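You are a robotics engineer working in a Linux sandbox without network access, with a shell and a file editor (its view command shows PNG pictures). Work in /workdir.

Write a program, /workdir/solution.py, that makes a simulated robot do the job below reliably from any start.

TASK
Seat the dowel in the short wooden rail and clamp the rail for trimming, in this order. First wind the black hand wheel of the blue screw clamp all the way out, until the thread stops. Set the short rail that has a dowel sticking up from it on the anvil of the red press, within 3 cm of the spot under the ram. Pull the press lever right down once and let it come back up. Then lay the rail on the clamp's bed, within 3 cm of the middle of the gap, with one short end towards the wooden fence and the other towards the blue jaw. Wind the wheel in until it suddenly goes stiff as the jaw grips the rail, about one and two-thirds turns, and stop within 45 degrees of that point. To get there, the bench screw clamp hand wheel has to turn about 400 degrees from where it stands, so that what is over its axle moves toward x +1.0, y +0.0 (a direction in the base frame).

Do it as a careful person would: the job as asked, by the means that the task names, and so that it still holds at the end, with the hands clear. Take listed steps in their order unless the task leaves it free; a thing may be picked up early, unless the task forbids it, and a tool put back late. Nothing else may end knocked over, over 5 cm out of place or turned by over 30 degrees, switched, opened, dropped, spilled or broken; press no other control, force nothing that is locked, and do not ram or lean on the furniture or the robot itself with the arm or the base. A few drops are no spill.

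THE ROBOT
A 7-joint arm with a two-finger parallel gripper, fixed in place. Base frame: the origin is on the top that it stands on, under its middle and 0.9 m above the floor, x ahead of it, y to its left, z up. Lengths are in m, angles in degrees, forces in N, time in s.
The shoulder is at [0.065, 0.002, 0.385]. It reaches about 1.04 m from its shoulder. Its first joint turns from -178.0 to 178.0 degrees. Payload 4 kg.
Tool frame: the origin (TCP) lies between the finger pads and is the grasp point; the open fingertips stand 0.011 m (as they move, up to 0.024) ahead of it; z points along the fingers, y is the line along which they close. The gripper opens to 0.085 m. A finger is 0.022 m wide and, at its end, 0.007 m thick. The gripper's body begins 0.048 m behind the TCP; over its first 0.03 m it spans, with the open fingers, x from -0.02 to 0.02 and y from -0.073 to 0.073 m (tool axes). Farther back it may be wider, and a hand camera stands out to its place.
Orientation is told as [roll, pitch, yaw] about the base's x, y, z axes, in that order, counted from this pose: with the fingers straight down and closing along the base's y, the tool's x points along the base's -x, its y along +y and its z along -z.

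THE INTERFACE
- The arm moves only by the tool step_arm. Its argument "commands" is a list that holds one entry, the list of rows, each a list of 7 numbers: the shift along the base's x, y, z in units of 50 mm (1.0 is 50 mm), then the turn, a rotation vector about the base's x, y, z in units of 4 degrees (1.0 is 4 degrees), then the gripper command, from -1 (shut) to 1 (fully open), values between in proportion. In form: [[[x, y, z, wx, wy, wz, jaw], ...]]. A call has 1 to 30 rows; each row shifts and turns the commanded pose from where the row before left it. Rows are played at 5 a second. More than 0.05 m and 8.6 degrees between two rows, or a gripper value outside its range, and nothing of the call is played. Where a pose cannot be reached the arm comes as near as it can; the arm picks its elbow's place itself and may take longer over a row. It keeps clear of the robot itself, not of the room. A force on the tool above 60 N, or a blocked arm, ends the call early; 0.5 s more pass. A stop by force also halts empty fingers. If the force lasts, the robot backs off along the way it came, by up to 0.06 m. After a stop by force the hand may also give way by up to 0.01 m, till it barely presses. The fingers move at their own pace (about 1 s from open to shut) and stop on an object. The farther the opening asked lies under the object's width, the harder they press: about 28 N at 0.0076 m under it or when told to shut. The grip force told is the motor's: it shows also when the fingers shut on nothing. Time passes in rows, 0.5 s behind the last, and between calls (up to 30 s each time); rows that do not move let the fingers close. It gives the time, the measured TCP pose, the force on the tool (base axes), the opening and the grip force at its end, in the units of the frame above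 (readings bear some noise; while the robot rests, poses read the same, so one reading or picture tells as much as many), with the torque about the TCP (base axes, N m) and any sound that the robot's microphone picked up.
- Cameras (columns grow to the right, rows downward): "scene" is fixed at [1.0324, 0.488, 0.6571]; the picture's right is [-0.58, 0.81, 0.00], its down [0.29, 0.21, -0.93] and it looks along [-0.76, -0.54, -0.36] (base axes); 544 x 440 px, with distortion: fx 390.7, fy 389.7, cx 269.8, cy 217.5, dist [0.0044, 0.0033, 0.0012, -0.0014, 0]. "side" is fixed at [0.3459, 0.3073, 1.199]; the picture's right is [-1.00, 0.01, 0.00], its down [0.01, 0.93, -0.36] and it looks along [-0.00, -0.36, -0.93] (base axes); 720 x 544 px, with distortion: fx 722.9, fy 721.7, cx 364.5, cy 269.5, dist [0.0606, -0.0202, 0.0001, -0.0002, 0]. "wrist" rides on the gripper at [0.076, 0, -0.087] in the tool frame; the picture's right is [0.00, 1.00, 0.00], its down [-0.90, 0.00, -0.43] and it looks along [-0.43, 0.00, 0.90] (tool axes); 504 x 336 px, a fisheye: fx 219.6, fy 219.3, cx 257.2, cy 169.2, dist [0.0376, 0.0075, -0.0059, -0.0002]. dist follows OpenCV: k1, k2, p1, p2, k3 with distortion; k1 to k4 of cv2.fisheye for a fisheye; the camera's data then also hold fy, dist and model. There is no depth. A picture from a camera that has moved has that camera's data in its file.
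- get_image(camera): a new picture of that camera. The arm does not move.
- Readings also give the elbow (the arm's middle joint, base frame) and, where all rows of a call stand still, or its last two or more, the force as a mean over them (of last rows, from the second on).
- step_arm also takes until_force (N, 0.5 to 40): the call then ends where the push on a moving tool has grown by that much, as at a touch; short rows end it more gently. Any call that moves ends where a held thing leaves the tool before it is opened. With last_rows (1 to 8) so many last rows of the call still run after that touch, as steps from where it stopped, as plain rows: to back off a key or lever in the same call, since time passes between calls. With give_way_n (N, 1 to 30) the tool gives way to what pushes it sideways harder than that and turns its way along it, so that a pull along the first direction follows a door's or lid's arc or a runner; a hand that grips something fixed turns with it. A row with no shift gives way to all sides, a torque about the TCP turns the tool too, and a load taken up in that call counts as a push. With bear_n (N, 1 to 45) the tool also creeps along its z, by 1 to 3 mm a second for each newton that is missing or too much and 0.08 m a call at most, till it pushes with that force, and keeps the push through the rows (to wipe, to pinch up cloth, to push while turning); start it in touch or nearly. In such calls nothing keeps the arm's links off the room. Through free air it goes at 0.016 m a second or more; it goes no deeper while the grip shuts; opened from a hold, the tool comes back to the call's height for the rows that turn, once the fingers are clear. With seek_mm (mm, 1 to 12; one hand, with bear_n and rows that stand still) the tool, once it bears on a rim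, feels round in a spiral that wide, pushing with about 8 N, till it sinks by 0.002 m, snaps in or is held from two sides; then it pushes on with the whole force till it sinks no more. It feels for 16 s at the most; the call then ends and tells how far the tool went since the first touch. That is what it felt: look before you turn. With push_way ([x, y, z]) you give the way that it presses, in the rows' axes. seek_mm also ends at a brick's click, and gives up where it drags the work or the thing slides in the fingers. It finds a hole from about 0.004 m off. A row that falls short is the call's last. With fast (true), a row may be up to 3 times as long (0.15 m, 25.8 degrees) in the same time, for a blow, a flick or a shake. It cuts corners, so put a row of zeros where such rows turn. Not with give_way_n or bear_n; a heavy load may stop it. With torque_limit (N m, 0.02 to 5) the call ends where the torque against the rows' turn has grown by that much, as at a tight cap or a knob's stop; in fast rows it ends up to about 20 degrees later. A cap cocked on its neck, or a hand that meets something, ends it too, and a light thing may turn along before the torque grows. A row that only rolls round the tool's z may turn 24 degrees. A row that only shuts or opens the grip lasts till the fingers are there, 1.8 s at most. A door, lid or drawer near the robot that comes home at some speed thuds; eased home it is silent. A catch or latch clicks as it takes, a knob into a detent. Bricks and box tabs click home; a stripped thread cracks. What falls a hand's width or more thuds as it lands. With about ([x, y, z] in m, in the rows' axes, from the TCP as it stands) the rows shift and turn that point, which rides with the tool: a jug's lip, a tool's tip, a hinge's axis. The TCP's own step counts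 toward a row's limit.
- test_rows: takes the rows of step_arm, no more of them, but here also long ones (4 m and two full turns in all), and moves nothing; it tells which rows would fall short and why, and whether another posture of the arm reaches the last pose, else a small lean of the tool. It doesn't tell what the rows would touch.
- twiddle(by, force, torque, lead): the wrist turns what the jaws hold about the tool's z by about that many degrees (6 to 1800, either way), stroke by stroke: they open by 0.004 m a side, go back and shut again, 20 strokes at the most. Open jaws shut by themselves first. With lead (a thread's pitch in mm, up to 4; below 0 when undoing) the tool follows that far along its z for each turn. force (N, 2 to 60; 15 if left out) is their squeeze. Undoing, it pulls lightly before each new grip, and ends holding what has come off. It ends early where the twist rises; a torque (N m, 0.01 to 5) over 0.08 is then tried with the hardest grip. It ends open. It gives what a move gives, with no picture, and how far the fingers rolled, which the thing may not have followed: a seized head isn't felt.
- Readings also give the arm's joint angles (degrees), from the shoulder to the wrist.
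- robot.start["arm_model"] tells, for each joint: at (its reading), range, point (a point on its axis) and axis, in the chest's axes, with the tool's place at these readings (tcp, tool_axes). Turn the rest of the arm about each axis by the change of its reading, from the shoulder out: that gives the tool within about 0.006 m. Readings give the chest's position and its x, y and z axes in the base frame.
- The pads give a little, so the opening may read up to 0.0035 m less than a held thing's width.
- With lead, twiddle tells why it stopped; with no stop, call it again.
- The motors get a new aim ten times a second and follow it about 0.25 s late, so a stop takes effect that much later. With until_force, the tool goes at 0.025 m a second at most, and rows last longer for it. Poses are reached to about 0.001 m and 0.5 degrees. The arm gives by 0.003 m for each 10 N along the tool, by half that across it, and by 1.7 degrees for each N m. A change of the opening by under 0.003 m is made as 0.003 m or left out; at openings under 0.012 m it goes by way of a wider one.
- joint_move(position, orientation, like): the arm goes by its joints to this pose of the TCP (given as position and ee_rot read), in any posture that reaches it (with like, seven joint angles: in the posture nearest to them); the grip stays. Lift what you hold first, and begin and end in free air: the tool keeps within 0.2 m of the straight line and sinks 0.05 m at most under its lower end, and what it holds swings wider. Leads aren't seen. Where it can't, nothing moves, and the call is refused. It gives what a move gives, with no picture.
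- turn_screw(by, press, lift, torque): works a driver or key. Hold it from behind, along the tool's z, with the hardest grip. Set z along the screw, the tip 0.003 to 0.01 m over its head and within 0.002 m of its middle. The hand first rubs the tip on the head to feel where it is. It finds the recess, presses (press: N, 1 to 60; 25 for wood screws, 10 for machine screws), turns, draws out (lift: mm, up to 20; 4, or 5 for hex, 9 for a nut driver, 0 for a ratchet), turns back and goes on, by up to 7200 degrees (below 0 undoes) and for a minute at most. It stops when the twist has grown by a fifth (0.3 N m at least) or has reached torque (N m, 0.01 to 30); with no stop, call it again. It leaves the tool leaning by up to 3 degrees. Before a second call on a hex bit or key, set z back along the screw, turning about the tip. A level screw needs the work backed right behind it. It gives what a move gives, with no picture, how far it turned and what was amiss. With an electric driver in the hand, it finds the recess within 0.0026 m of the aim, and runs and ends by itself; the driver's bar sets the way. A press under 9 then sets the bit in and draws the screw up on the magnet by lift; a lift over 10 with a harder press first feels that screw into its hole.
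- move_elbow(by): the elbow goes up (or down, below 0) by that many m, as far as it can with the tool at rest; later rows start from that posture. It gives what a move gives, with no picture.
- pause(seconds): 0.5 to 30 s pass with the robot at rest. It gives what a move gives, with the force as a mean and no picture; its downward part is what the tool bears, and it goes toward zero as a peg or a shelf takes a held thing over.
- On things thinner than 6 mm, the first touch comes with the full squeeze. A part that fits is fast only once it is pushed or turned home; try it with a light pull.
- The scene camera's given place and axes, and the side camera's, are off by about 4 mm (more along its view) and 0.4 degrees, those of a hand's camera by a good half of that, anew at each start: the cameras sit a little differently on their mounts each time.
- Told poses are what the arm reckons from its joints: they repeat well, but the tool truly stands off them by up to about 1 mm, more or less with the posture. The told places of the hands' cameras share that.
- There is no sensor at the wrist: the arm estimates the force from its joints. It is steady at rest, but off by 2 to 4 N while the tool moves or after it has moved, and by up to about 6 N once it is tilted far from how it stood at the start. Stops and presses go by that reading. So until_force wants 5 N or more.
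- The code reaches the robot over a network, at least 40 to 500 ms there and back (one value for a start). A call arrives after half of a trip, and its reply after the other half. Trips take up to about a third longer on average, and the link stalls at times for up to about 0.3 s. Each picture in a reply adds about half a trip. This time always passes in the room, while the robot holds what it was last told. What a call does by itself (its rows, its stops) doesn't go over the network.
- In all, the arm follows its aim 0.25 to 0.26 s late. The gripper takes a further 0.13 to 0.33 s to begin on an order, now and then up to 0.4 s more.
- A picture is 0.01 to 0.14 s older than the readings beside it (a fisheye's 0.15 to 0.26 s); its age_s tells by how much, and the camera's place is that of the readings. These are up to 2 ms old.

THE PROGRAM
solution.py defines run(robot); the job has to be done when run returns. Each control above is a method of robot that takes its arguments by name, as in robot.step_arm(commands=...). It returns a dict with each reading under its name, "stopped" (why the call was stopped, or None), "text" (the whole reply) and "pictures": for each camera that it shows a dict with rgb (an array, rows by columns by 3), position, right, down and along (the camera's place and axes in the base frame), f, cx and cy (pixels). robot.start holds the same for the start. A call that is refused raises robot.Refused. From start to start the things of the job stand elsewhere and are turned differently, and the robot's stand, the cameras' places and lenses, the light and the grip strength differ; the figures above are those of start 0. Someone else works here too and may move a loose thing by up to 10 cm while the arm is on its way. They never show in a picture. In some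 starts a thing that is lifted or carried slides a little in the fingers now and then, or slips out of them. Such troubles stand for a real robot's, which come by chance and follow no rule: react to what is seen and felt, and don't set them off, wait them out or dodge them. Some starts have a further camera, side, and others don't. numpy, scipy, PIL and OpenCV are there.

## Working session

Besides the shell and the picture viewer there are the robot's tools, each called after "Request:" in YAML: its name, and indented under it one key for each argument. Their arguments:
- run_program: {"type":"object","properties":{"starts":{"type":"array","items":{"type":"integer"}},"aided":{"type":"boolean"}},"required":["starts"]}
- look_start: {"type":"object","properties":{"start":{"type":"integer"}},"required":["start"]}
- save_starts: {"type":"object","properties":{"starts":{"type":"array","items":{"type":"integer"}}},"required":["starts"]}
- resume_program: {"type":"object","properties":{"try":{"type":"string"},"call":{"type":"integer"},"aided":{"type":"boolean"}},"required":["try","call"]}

Start 0 reads:
clock: 0.0
position: [0.3761, -0.0014, 0.5498]
ee_rot: [-0.1, 0.0, 0.0]
force: [0.0, 0.0, 0.0]
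moment: [0.0, 0.0, 0.0]
grip_width: 0.0853
gripper_force: 0.1
joint angles: [107.1, -24.5, 71.5, 80.8, 24.2, 106.0, 149.6]
elbow: [0.1191, -0.1591, 0.7699]
chest position: [0.0, 0.0, 0.3847]
chest axes: [[1.0, 0.0, 0.0], [0.0, 1.0, 0.0], [0.0, 0.0, 1.0]]
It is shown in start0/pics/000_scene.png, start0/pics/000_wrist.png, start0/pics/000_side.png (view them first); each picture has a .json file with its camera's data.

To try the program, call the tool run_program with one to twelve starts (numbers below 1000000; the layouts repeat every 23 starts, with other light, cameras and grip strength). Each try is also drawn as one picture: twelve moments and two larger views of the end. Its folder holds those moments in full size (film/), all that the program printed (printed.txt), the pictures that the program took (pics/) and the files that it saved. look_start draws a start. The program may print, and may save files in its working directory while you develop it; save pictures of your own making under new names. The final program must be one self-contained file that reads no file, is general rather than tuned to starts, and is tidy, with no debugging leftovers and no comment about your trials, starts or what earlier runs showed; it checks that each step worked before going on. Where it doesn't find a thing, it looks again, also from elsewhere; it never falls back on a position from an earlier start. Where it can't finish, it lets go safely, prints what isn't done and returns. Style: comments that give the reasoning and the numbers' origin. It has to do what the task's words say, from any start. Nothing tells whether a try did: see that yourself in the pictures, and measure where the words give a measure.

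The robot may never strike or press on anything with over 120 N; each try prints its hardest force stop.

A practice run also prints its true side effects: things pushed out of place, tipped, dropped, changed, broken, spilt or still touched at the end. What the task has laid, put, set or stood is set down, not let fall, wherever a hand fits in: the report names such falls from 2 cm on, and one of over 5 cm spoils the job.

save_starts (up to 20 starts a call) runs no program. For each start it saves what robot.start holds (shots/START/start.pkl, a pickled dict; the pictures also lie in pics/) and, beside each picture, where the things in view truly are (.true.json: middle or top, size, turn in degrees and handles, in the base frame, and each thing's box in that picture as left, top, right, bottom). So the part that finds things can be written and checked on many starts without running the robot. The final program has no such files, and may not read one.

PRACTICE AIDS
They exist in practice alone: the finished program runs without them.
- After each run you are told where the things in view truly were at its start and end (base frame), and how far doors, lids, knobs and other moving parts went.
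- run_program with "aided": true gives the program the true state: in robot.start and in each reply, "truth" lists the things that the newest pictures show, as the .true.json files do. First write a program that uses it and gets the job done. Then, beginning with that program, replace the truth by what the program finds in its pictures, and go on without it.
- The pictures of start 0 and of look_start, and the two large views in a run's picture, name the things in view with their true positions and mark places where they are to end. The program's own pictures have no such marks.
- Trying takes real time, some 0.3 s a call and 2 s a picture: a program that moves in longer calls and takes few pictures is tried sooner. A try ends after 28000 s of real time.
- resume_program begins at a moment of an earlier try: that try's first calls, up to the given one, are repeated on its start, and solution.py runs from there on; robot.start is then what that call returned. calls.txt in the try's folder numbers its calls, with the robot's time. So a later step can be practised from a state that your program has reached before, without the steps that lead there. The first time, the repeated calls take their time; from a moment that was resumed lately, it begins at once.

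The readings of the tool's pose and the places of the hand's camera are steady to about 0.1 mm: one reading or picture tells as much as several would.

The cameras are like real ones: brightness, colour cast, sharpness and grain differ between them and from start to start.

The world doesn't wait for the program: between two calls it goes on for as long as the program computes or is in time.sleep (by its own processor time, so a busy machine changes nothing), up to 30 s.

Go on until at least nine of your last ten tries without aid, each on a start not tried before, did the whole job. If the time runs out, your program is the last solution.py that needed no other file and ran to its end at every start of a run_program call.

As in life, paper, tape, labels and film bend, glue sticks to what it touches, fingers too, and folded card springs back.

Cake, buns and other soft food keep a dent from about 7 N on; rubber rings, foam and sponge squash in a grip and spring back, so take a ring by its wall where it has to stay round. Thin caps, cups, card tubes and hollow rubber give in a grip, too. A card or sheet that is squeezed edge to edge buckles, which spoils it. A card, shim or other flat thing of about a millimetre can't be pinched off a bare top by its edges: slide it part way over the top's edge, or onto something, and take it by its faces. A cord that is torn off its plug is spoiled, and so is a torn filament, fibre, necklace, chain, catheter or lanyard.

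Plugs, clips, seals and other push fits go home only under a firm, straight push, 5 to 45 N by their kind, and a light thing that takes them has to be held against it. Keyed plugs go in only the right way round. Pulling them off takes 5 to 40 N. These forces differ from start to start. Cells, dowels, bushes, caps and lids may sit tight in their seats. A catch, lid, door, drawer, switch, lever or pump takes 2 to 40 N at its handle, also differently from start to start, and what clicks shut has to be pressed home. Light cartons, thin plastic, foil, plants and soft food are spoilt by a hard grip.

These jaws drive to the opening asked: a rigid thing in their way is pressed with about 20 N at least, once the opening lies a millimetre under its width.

```bash
cd /workdir; ls -laR . | head -50; cat start0/pics/*.json; nproc; python3 -c "import cv2, scipy, numpy; print(cv2.__version__, scipy.__version__, numpy.__version__)"
```

```text
.:
total 16
drwxr-xr-x  4 agent agent 4096 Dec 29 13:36 .
drwxr-xr-x 22 root  root  4096 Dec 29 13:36 ..
drwxr-xr-x  2 agent agent 4096 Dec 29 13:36 pics
drwxr-xr-x  3 agent agent 4096 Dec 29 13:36 start0

./pics:
total 8
drwxr-xr-x 2 agent agent 4096 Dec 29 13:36 .
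drwxr-xr-x 4 agent agent 4096 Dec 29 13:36 ..

./start0:
total 12
drwxr-xr-x 3 agent agent 4096 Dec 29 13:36 .
drwxr-xr-x 4 agent agent 4096 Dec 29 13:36 ..
drwxr-xr-x 2 agent agent 4096 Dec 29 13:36 pics

./start0/pics:
total 1104
drwxr-xr-x 2 agent agent   4096 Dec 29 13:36 .
drwxr-xr-x 3 agent agent   4096 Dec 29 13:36 ..
-rw-r--r-- 1 agent agent    275 Jan  1  1970 000_scene.json
-rw-r--r-- 1 agent agent 308826 Jan  1  1970 000_scene.png
-rw-r--r-- 1 agent agent    273 Jan  1  1970 000_side.json
-rw-r--r-- 1 agent agent 553819 Jan  1  1970 000_side.png
-rw-r--r-- 1 agent agent    275 Jan  1  1970 000_wrist.json
-rw-r--r-- 1 agent agent 241432 Jan  1  1970 000_wrist.png
{"position": [1.0324, 0.488, 0.6571], "right": [-0.5835, 0.8121, 0.0], "down": [0.2927, 0.2103, -0.9328], "along": [-0.7576, -0.5443, -0.3604], "f": 390.7, "cx": 269.8, "cy": 217.5, "fy": 389.7, "dist": [0.0044, 0.0033, 0.0012, -0.0014, 0], "model": "radial", "age_s": 0.041}{"position": [0.3459, 0.3073, 1.199], "right": [-1.0, 0.0072, 0.0], "down": [0.0068, 0.9331, -0.3596], "along": [-0.0026, -0.3596, -0.9331], "f": 722.9, "cx": 364.5, "cy": 269.5, "fy": 721.7, "dist": [0.0606, -0.0202, 0.0001, -0.0002, 0], "model": "radial", "age_s": 0.039}{"position": [0.3001, -0.0008, 0.6365], "right": [0.0011, 1.0, -0.0016], "down": [0.9029, -0.0003, 0.4299], "along": [0.4299, -0.0018, -0.9029], "f": 219.6, "cx": 257.2, "cy": 169.2, "fy": 219.3, "dist": [0.0376, 0.0075, -0.0059, -0.0002], "model": "fisheye", "age_s": 0.207}2
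4.12.0 1.16.1 2.3.5
```

View /workdir/start0/pics/000_scene.png

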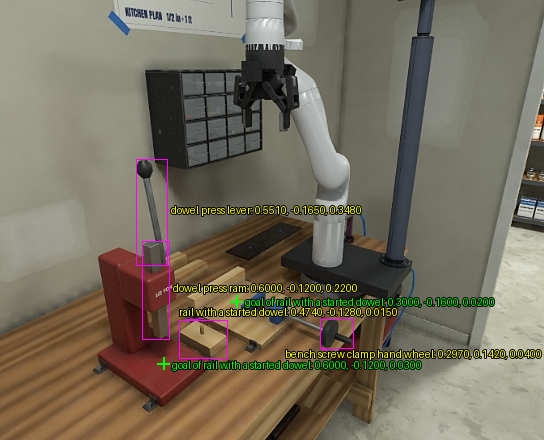

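View /workdir/start0/pics/000_wrist.png

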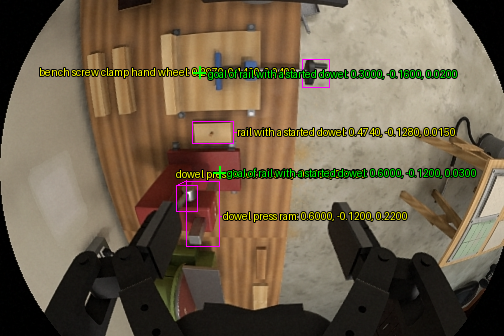

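View /workdir/start0/pics/000_side.png

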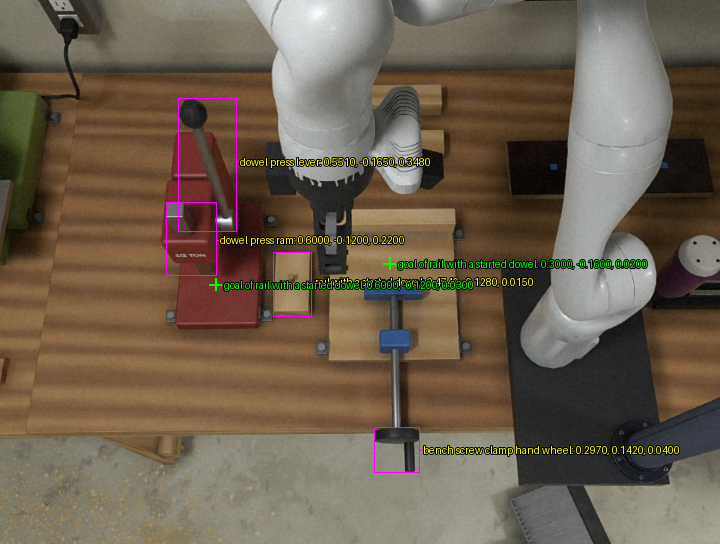

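Request:
save_starts:
  starts: [0,1,2,3,4,5,6,7,8,9,10,11,12,13,14,15,16,17,18,19]

```text
shots/0: start.pkl, pics/000_scene.true.json, pics/000_wrist.true.json, pics/000_side.true.json
shots/1: start.pkl, pics/000_scene.true.json, pics/000_wrist.true.json, pics/000_side.true.json
shots/2: start.pkl, pics/000_scene.true.json, pics/000_wrist.true.json, pics/000_side.true.json
shots/3: start.pkl, pics/000_scene.true.json, pics/000_wrist.true.json, pics/000_side.true.json
shots/4: start.pkl, pics/000_scene.true.json, pics/000_wrist.true.json, pics/000_side.true.json
shots/5: start.pkl, pics/000_scene.true.json, pics/000_wrist.true.json, pics/000_side.true.json
shots/6: start.pkl, pics/000_scene.true.json, pics/000_wrist.true.json, pics/000_side.true.json
shots/7: start.pkl, pics/000_scene.true.json, pics/000_wrist.true.json, pics/000_side.true.json
shots/8: start.pkl, pics/000_scene.true.json, pics/000_wrist.true.json, pics/000_side.true.json
shots/9: start.pkl, pics/000_scene.true.json, pics/000_wrist.true.json, pics/000_side.true.json
shots/10: start.pkl, pics/000_scene.true.json, pics/000_wrist.true.json, pics/000_side.true.json
shots/11: start.pkl, pics/000_scene.true.json, pics/000_wrist.true.json, pics/000_side.true.json
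shots/12: start.pkl, pics/000_scene.true.json, pics/000_wrist.true.json, pics/000_side.true.json
shots/13: start.pkl, pics/000_scene.true.json, pics/000_wrist.true.json, pics/000_side.true.json
shots/14: start.pkl, pics/000_scene.true.json, pics/000_wrist.true.json, pics/000_side.true.json
shots/15: start.pkl, pics/000_scene.true.json, pics/000_wrist.true.json, pics/000_side.true.json
shots/16: start.pkl, pics/000_scene.true.json, pics/000_wrist.true.json, pics/000_side.true.json
shots/17: start.pkl, pics/000_scene.true.json, pics/000_wrist.true.json, pics/000_side.true.json
shots/18: start.pkl, pics/000_scene.true.json, pics/000_wrist.true.json, pics/000_side.true.json
shots/19: start.pkl, pics/000_scene.true.json, pics/000_wrist.true.json, pics/000_side.true.json
```

Request:
save_starts:
  starts: [20,21,22,23,24,25,26,27,28,29,30,31,32,33,34,35,36,37,38,39]

```text
shots/20: start.pkl, pics/000_scene.true.json, pics/000_wrist.true.json, pics/000_side.true.json
shots/21: start.pkl, pics/000_scene.true.json, pics/000_wrist.true.json, pics/000_side.true.json
shots/22: start.pkl, pics/000_scene.true.json, pics/000_wrist.true.json, pics/000_side.true.json
shots/23: start.pkl, pics/000_scene.true.json, pics/000_wrist.true.json, pics/000_side.true.json
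shots/24: start.pkl, pics/000_scene.true.json, pics/000_wrist.true.json, pics/000_side.true.json
shots/25: start.pkl, pics/000_scene.true.json, pics/000_wrist.true.json, pics/000_side.true.json
shots/26: start.pkl, pics/000_scene.true.json, pics/000_wrist.true.json, pics/000_side.true.json
shots/27: start.pkl, pics/000_scene.true.json, pics/000_wrist.true.json, pics/000_side.true.json
shots/28: start.pkl, pics/000_scene.true.json, pics/000_wrist.true.json, pics/000_side.true.json
shots/29: start.pkl, pics/000_scene.true.json, pics/000_wrist.true.json, pics/000_side.true.json
shots/30: start.pkl, pics/000_scene.true.json, pics/000_wrist.true.json, pics/000_side.true.json
shots/31: start.pkl, pics/000_scene.true.json, pics/000_wrist.true.json, pics/000_side.true.json
shots/32: start.pkl, pics/000_scene.true.json, pics/000_wrist.true.json, pics/000_side.true.json
shots/33: start.pkl, pics/000_scene.true.json, pics/000_wrist.true.json, pics/000_side.true.json
shots/34: start.pkl, pics/000_scene.true.json, pics/000_wrist.true.json, pics/000_side.true.json
shots/35: start.pkl, pics/000_scene.true.json, pics/000_wrist.true.json, pics/000_side.true.json
shots/36: start.pkl, pics/000_scene.true.json, pics/000_wrist.true.json, pics/000_side.true.json
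shots/37: start.pkl, pics/000_scene.true.json, pics/000_wrist.true.json, pics/000_side.true.json
shots/38: start.pkl, pics/000_scene.true.json, pics/000_wrist.true.json, pics/000_side.true.json
shots/39: start.pkl, pics/000_scene.true.json, pics/000_wrist.true.json, pics/000_side.true.json
```

```bash
cd /workdir; ls shots/0 shots/0/pics; cat shots/0/pics/000_side.true.json; echo; python3 -c "
import pickle
s=pickle.load(open('shots/0/start.pkl','rb'))
for k,v in s.items():
    if k=='pictures':
        for c,p in v.items(): print(c,{a:(b if a!='rgb' else b.shape) for a,b in p.items()})
    else: print(k,repr(v))
"
```

```text
shots/0:
pics
start.pkl

shots/0/pics:
000_scene.json
000_scene.png
000_scene.true.json
000_side.json
000_side.png
000_side.true.json
000_wrist.json
000_wrist.png
000_wrist.true.json
{"time_s": 0.0, "things": [{"name": "bench screw clamp hand wheel", "centre": [0.297, 0.142, 0.04], "handles": [[0.28, 0.171, 0.025]], "moves": "turns", "axis": [0.0, -1.0, 0.0], "pivot": [0.3, 0.141, 0.042], "now": 400.0, "shut_open": [0.0, 1800.0], "box": [374, 427, 419, 472]}, {"name": "rail with a started dowel", "centre": [0.474, -0.128, 0.015], "size": [0.11, 0.06, 0.03], "yaw": 90.0, "tilt": 0, "foot_top_z": [0.0, 0.03], "box": [273, 252, 311, 316]}, {"name": "press anvil", "top": [0.6, -0.12, 0.03], "size": [0.13, 0.08], "yaw": 180.0}, {"name": "dowel press lever", "centre": [0.551, -0.165, 0.348], "handles": [[0.55, -0.177, 0.44]], "moves": "turns", "axis": [-1.0, 0.0, 0.0], "pivot": [0.55, -0.15, 0.23], "now": -0.0, "shut_open": [0.0, 100.0], "box": [178, 98, 236, 231]}, {"name": "clamp bed", "top": [0.3, -0.165, 0.018], "size": [0.2, 0.104], "yaw": 180.0}, {"name": "dowel press ram", "centre": [0.6, -0.12, 0.22], "moves": "slides", "axis": [0.0, 0.0, -1.0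], "now": -0.0, "shut_open": [0.0, 0.056], "box": [166, 202, 216, 275]}]}
stopped None
text 'clock: 0.0\nposition: [0.3761, -0.0014, 0.5498]\nee_rot: [-0.1, 0.0, 0.0]\nforce: [0.0, 0.0, 0.0]\nmoment: [0.0, 0.0, 0.0]\ngrip_width: 0.0853\ngripper_force: 0.1\njoint angles: [107.1, -24.5, 71.5, 80.8, 24.2, 106.0, 149.6]\nelbow: [0.1191, -0.1591, 0.7699]\nchest position: [0.0, 0.0, 0.3847]\nchest axes: [[1.0, 0.0, 0.0], [0.0, 1.0, 0.0], [0.0, 0.0, 1.0]]'
clock 0.0
position [0.3761, -0.0014, 0.5498]
ee_rot [-0.1, 0.0, 0.0]
force [0.0, 0.0, 0.0]
moment [0.0, 0.0, 0.0]
grip_width 0.0853
gripper_force 0.1
joint angles [107.1, -24.5, 71.5, 80.8, 24.2, 106.0, 149.6]
elbow [0.1191, -0.1591, 0.7699]
chest position [0.0, 0.0, 0.3847]
chest axes [[1.0, 0.0, 0.0], [0.0, 1.0, 0.0], [0.0, 0.0, 1.0]]
scene {'position': array([1.0324, 0.488 , 0.6571]), 'right': array([-0.5835,  0.8121,  0.    ]), 'down': array([ 0.2927,  0.2103, -0.9328]), 'along': array([-0.7576, -0.5443, -0.3604]), 'f': 390.7, 'cx': 269.8, 'cy': 217.5, 'fy': 389.7, 'dist': array([ 0.0044,  0.0033,  0.0012, -0.0014,  0.    ]), 'model': 'radial', 'age_s': 0.041, 'rgb': (440, 544, 3)}
wrist {'position': array([ 0.3001, -0.0008,  0.6365]), 'right': array([ 0.0011,  1.    , -0.0016]), 'down': array([ 9.029e-01, -3.000e-04,  4.299e-01]), 'along': array([ 0.4299, -0.0018, -0.9029]), 'f': 219.6, 'cx': 257.2, 'cy': 169.2, 'fy': 219.3, 'dist': array([ 0.0376,  0.0075, -0.0059, -0.0002]), 'model': 'fisheye', 'age_s': 0.207, 'rgb': (336, 504, 3)}
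side {'position': array([0.3459, 0.3073, 1.199 ]), 'right': array([-1.    ,  0.0072,  0.    ]), 'down': array([ 0.0068,  0.9331, -0.3596]), 'along': array([-0.0026, -0.3596, -0.9331]), 'f': 722.9, 'cx': 364.5, 'cy': 269.5, 'fy': 721.7, 'dist': array([ 0.0606, -0.0202,  0.0001, -0.0002,  0.    ]), 'model': 'radial', 'age_s': 0.039, 'rgb': (544, 720, 3)}
arm_model {'at': [107.13, -24.48, 71.45, 80.81, 24.2, 106.01, 149.65], 'range': [[-175.0, 175.0], [-126.0, 126.0], [-175.0, 175.0], [2.0, 145.0], [-175.0, 175.0], [-117.0, 117.0], [-175.0, 175.0]], 'point': [[0.06, 0.0, -0.1283], [0.0651, 0.0016, 0.0], [0.0969, -0.0799, 0.1915], [0.119, -0.1585, 0.3855], [0.2884, -0.0526, 0.4454], [0.3762, -0.0011, 0.4746], [0.3762, -0.0011, 0.3071]], 'axis': [[0.0, 0.0, 1.0], [-0.9556, -0.2946, 0.0], [-0.1221, 0.396, -0.9101], [-0.5581, 0.7308, 0.3929], [-0.8297, -0.4855, -0.2754], [-0.5048, 0.8633, -0.0013], [-0.0003, 0.0014, 1.0]], 'slides': [False, False, False, False, False, False, False], 'tcp': [0.3762, -0.0013, 0.1651], 'tool_axes': [[-1.0, 0.0007, -0.0003], [0.0007, 1.0, -0.0014], [0.0003, -0.0014, -1.0]]}
```

```bash
cd /workdir; python3 -c "
import pickle,json,glob
for i in range(40):
    s=pickle.load(open(f'shots/{i}/start.pkl','rb'))
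    print(i,s['position'],s['ee_rot'],s['chest position'] if 'chest position' in s else None, list(s['pictures']), s['pictures']['scene']['position'], s['pictures']['side']['position'])
"
```

```text
0 [0.3761, -0.0014, 0.5498] [-0.1, 0.0, 0.0] [0.0, 0.0, 0.3847] ['scene', 'wrist', 'side'] [1.0324 0.488  0.6571] [0.3459 0.3073 1.199 ]
1 [0.3241, -0.191, 0.5499] [0.0, 0.0, 0.0] [0.0, 0.0, 0.3847] ['scene', 'wrist', 'side'] [0.3741 0.8144 0.6997] [ 0.6212 -0.0252  1.2163]
2 [0.3648, 0.0937, 0.5501] [0.0, -0.1, 0.1] [-0.0, -0.0, 0.3848] ['scene', 'wrist', 'side'] [0.2374 1.0959 0.6239] [0.0869 0.4741 1.2099]
3 [0.0918, 0.365, 0.55] [0.0, 0.0, -0.1] [-0.0002, 0.0001, 0.3849] ['scene', 'wrist', 'side'] [0.2929 1.1294 0.5081] [0.5268 0.0403 1.1963]
4 [0.4171, 0.1941, 0.5507] [0.1, -0.1, 0.0] [0.0001, -0.0, 0.3848] ['scene', 'wrist', 'side'] [0.0862 1.1227 0.7001] [0.1268 0.3099 1.2863]
5 [0.3497, 0.1386, 0.6114] [0.0, 0.0, 0.0] [-0.0001, -0.0, 0.3849] ['scene', 'wrist', 'side'] [-0.2302  0.9803  0.6757] [0.2311 0.3777 1.2885]
6 [0.0281, 0.3745, 0.551] [0.2, -0.1, 0.1] [0.0, -0.0001, 0.3848] ['scene', 'wrist', 'side'] [-0.5714  0.6148  0.5869] [0.1042 0.5204 1.216 ]
7 [0.3669, 0.0856, 0.5762] [0.0, -0.1, 0.0] [0.0001, 0.0, 0.3849] ['scene', 'wrist', 'side'] [ 1.1397 -0.3126  0.6936] [0.5288 0.1412 1.2306]
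8 [0.3654, -0.0888, 0.5501] [0.0, 0.0, 0.0] [0.0002, 0.0, 0.3849] ['scene', 'wrist', 'side'] [0.8075 0.6668 0.7165] [0.3956 0.3382 1.1829]
9 [0.2901, -0.24, 0.5508] [-0.2, -0.1, 0.1] [-0.0, 0.0001, 0.3847] ['scene', 'wrist', 'side'] [ 1.1287 -0.3568  0.5616] [0.4223 0.031  1.2045]
10 [0.0686, 0.3704, 0.5486] [-0.3, 0.0, -0.3] [-0.0001, -0.0, 0.3848] ['scene', 'wrist', 'side'] [0.1732 1.1898 0.6032] [0.1142 0.5465 1.2461]
11 [0.1904, 0.3243, 0.5501] [0.0, 0.0, 0.0] [0.0001, -0.0001, 0.3849] ['scene', 'wrist', 'side'] [0.2402 1.1304 0.7295] [0.1678 0.5941 1.2283]
12 [0.3279, -0.1834, 0.572] [0.0, -0.1, 0.1] [-0.0, 0.0001, 0.3849] ['scene', 'wrist', 'side'] [1.0287 0.4899 0.6553] [0.5288 0.085  1.234 ]
13 [0.358, -0.1165, 0.5503] [0.0, -0.1, 0.1] [0.0001, -0.0, 0.3848] ['scene', 'wrist', 'side'] [0.8697 0.8133 0.5295] [-0.0459 -0.1135  1.2112]
14 [0.4069, 0.2144, 0.55] [0.0, 0.0, 0.0] [0.0001, 0.0001, 0.3847] ['scene', 'wrist', 'side'] [-0.4847  0.6994  0.5651] [0.2862 0.409  1.2407]
15 [0.2047, 0.3157, 0.5501] [0.0, 0.0, 0.1] [0.0001, 0.0002, 0.3848] ['scene', 'wrist', 'side'] [0.573  1.0732 0.7166] [0.1913 0.6098 1.2142]
16 [0.2291, 0.2981, 0.5498] [0.0, 0.0, 0.0] [-0.0, 0.0001, 0.3847] ['scene', 'wrist', 'side'] [-0.1639  0.9571  0.6851] [0.4068 0.0173 1.2225]
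17 [0.0597, 0.3745, 0.5459] [-0.7, 0.5, -0.7] [0.0001, 0.0002, 0.3846] ['scene', 'wrist', 'side'] [-0.5745  0.5813  0.5776] [0.5273 0.0187 1.1872]
18 [0.1582, 0.3414, 0.5499] [0.0, 0.0, 0.0] [-0.0, -0.0001, 0.3849] ['scene', 'wrist', 'side'] [-0.1194  1.0214  0.5725] [ 0.5186 -0.      1.1916]
19 [-0.0298, 0.375, 0.5502] [0.1, -0.2, -0.2] [-0.0001, 0.0002, 0.3848] ['scene', 'wrist', 'side'] [-0.3076  0.9729  0.6142] [0.0684 0.4078 1.247 ]
20 [0.3651, 0.0913, 0.55] [0.0, 0.0, 0.0] [-0.0002, 0.0001, 0.3848] ['scene', 'wrist', 'side'] [-0.0092  1.011   0.7213] [0.369  0.2544 1.2525]
21 [0.3679, -0.0795, 0.59] [0.0, 0.0, 0.0] [0.0003, -0.0001, 0.3849] ['scene', 'wrist', 'side'] [0.4063 0.8465 0.6034] [ 0.2498 -0.3451  1.195 ]
22 [0.0504, 0.3732, 0.5502] [0.1, 0.1, -0.1] [0.0, -0.0, 0.3848] ['scene', 'wrist', 'side'] [-0.206   1.0432  0.6024] [0.3396 0.1945 1.2848]
23 [0.3259, -0.1878, 0.5755] [0.0, 0.0, 0.0] [0.0, -0.0001, 0.3848] ['scene', 'wrist', 'side'] [-0.1572  0.718   0.5194] [0.1738 0.1584 1.2258]
24 [0.3683, 0.0814, 0.5496] [0.0, -0.2, -0.2] [0.0003, -0.0, 0.3846] ['scene', 'wrist', 'side'] [0.0318 0.7799 0.6359] [ 0.3357 -0.2034  1.2413]
25 [0.3686, 0.0753, 0.5502] [0.0, -0.1, -0.1] [0.0, -0.0, 0.3849] ['scene', 'wrist', 'side'] [-0.2068  0.9431  0.6688] [0.108  0.1157 1.2404]
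26 [0.3732, 0.0494, 0.5831] [0.0, -0.1, -0.1] [-0.0, 0.0001, 0.3849] ['scene', 'wrist', 'side'] [-0.0909  1.0173  0.6074] [0.2235 0.0997 1.2495]
27 [0.1157, 0.3577, 0.5503] [0.1, 0.0, -0.1] [-0.0001, 0.0001, 0.3845] ['scene', 'wrist', 'side'] [-0.4775  0.7183  0.6651] [0.1089 0.5971 1.2224]
28 [0.3583, 0.1149, 0.55] [0.0, 0.0, 0.0] [0.0001, 0.0002, 0.3848] ['scene', 'wrist', 'side'] [-0.5329  0.5691  0.6835] [0.3414 0.3664 1.2913]
29 [0.0262, 0.3752, 0.5501] [0.0, 0.1, 0.0] [0.0, -0.0001, 0.3848] ['scene', 'wrist', 'side'] [0.3081 1.1385 0.5664] [0.0511 0.527  1.2046]
30 [0.3553, 0.124, 0.5498] [0.0, 0.0, 0.0] [0.0, -0.0, 0.3849] ['scene', 'wrist', 'side'] [0.008  0.7798 0.6243] [0.2015 0.0467 1.2504]
31 [0.3602, -0.108, 0.5503] [0.0, 0.0, 0.1] [0.0002, -0.0, 0.3849] ['scene', 'wrist', 'side'] [0.8535 0.7012 0.5502] [0.3128 0.0554 1.2556]
32 [0.352, -0.1343, 0.55] [0.1, -0.2, -0.1] [0.0001, 0.0, 0.3849] ['scene', 'wrist', 'side'] [ 1.119  -0.4949  0.4839] [ 0.1281 -0.1859  1.2646]
33 [0.2008, 0.3178, 0.5505] [0.0, -0.1, -0.1] [-0.0, -0.0001, 0.3848] ['scene', 'wrist', 'side'] [-0.8235  0.7742  0.758 ] [0.0217 0.0933 1.2397]
34 [0.3757, 0.0215, 0.5502] [0.0, 0.0, 0.0] [0.0, -0.0, 0.3849] ['scene', 'wrist', 'side'] [0.1408 1.1479 0.6084] [0.0156 0.0847 1.2328]
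35 [0.2937, 0.2349, 0.55] [0.0, 0.0, 0.0] [0.0001, -0.0, 0.3849] ['scene', 'wrist', 'side'] [0.9771 0.6317 0.5616] [0.4143 0.2269 1.2353]
36 [0.3572, -0.2832, 0.5497] [0.1, 0.0, 0.0] [0.0, 0.0002, 0.3848] ['scene', 'wrist', 'side'] [0.9385 0.26   0.5928] [ 0.5466 -0.1181  1.1961]
37 [0.2059, 0.3146, 0.5497] [0.0, 0.0, 0.1] [-0.0001, -0.0001, 0.3848] ['scene', 'wrist', 'side'] [-0.5431  0.5842  0.5771] [0.257  0.1075 1.2516]
38 [0.1558, 0.3422, 0.5497] [-0.1, 0.0, 0.0] [-0.0, -0.0, 0.3848] ['scene', 'wrist', 'side'] [-0.3731  0.8857  0.5604] [0.1883 0.5949 1.2197]
39 [0.1989, 0.3194, 0.55] [0.0, 0.0, 0.0] [0.0, -0.0001, 0.3847] ['scene', 'wrist', 'side'] [-0.4859  0.6413  0.6609] [0.4144 0.0172 1.2213]
```

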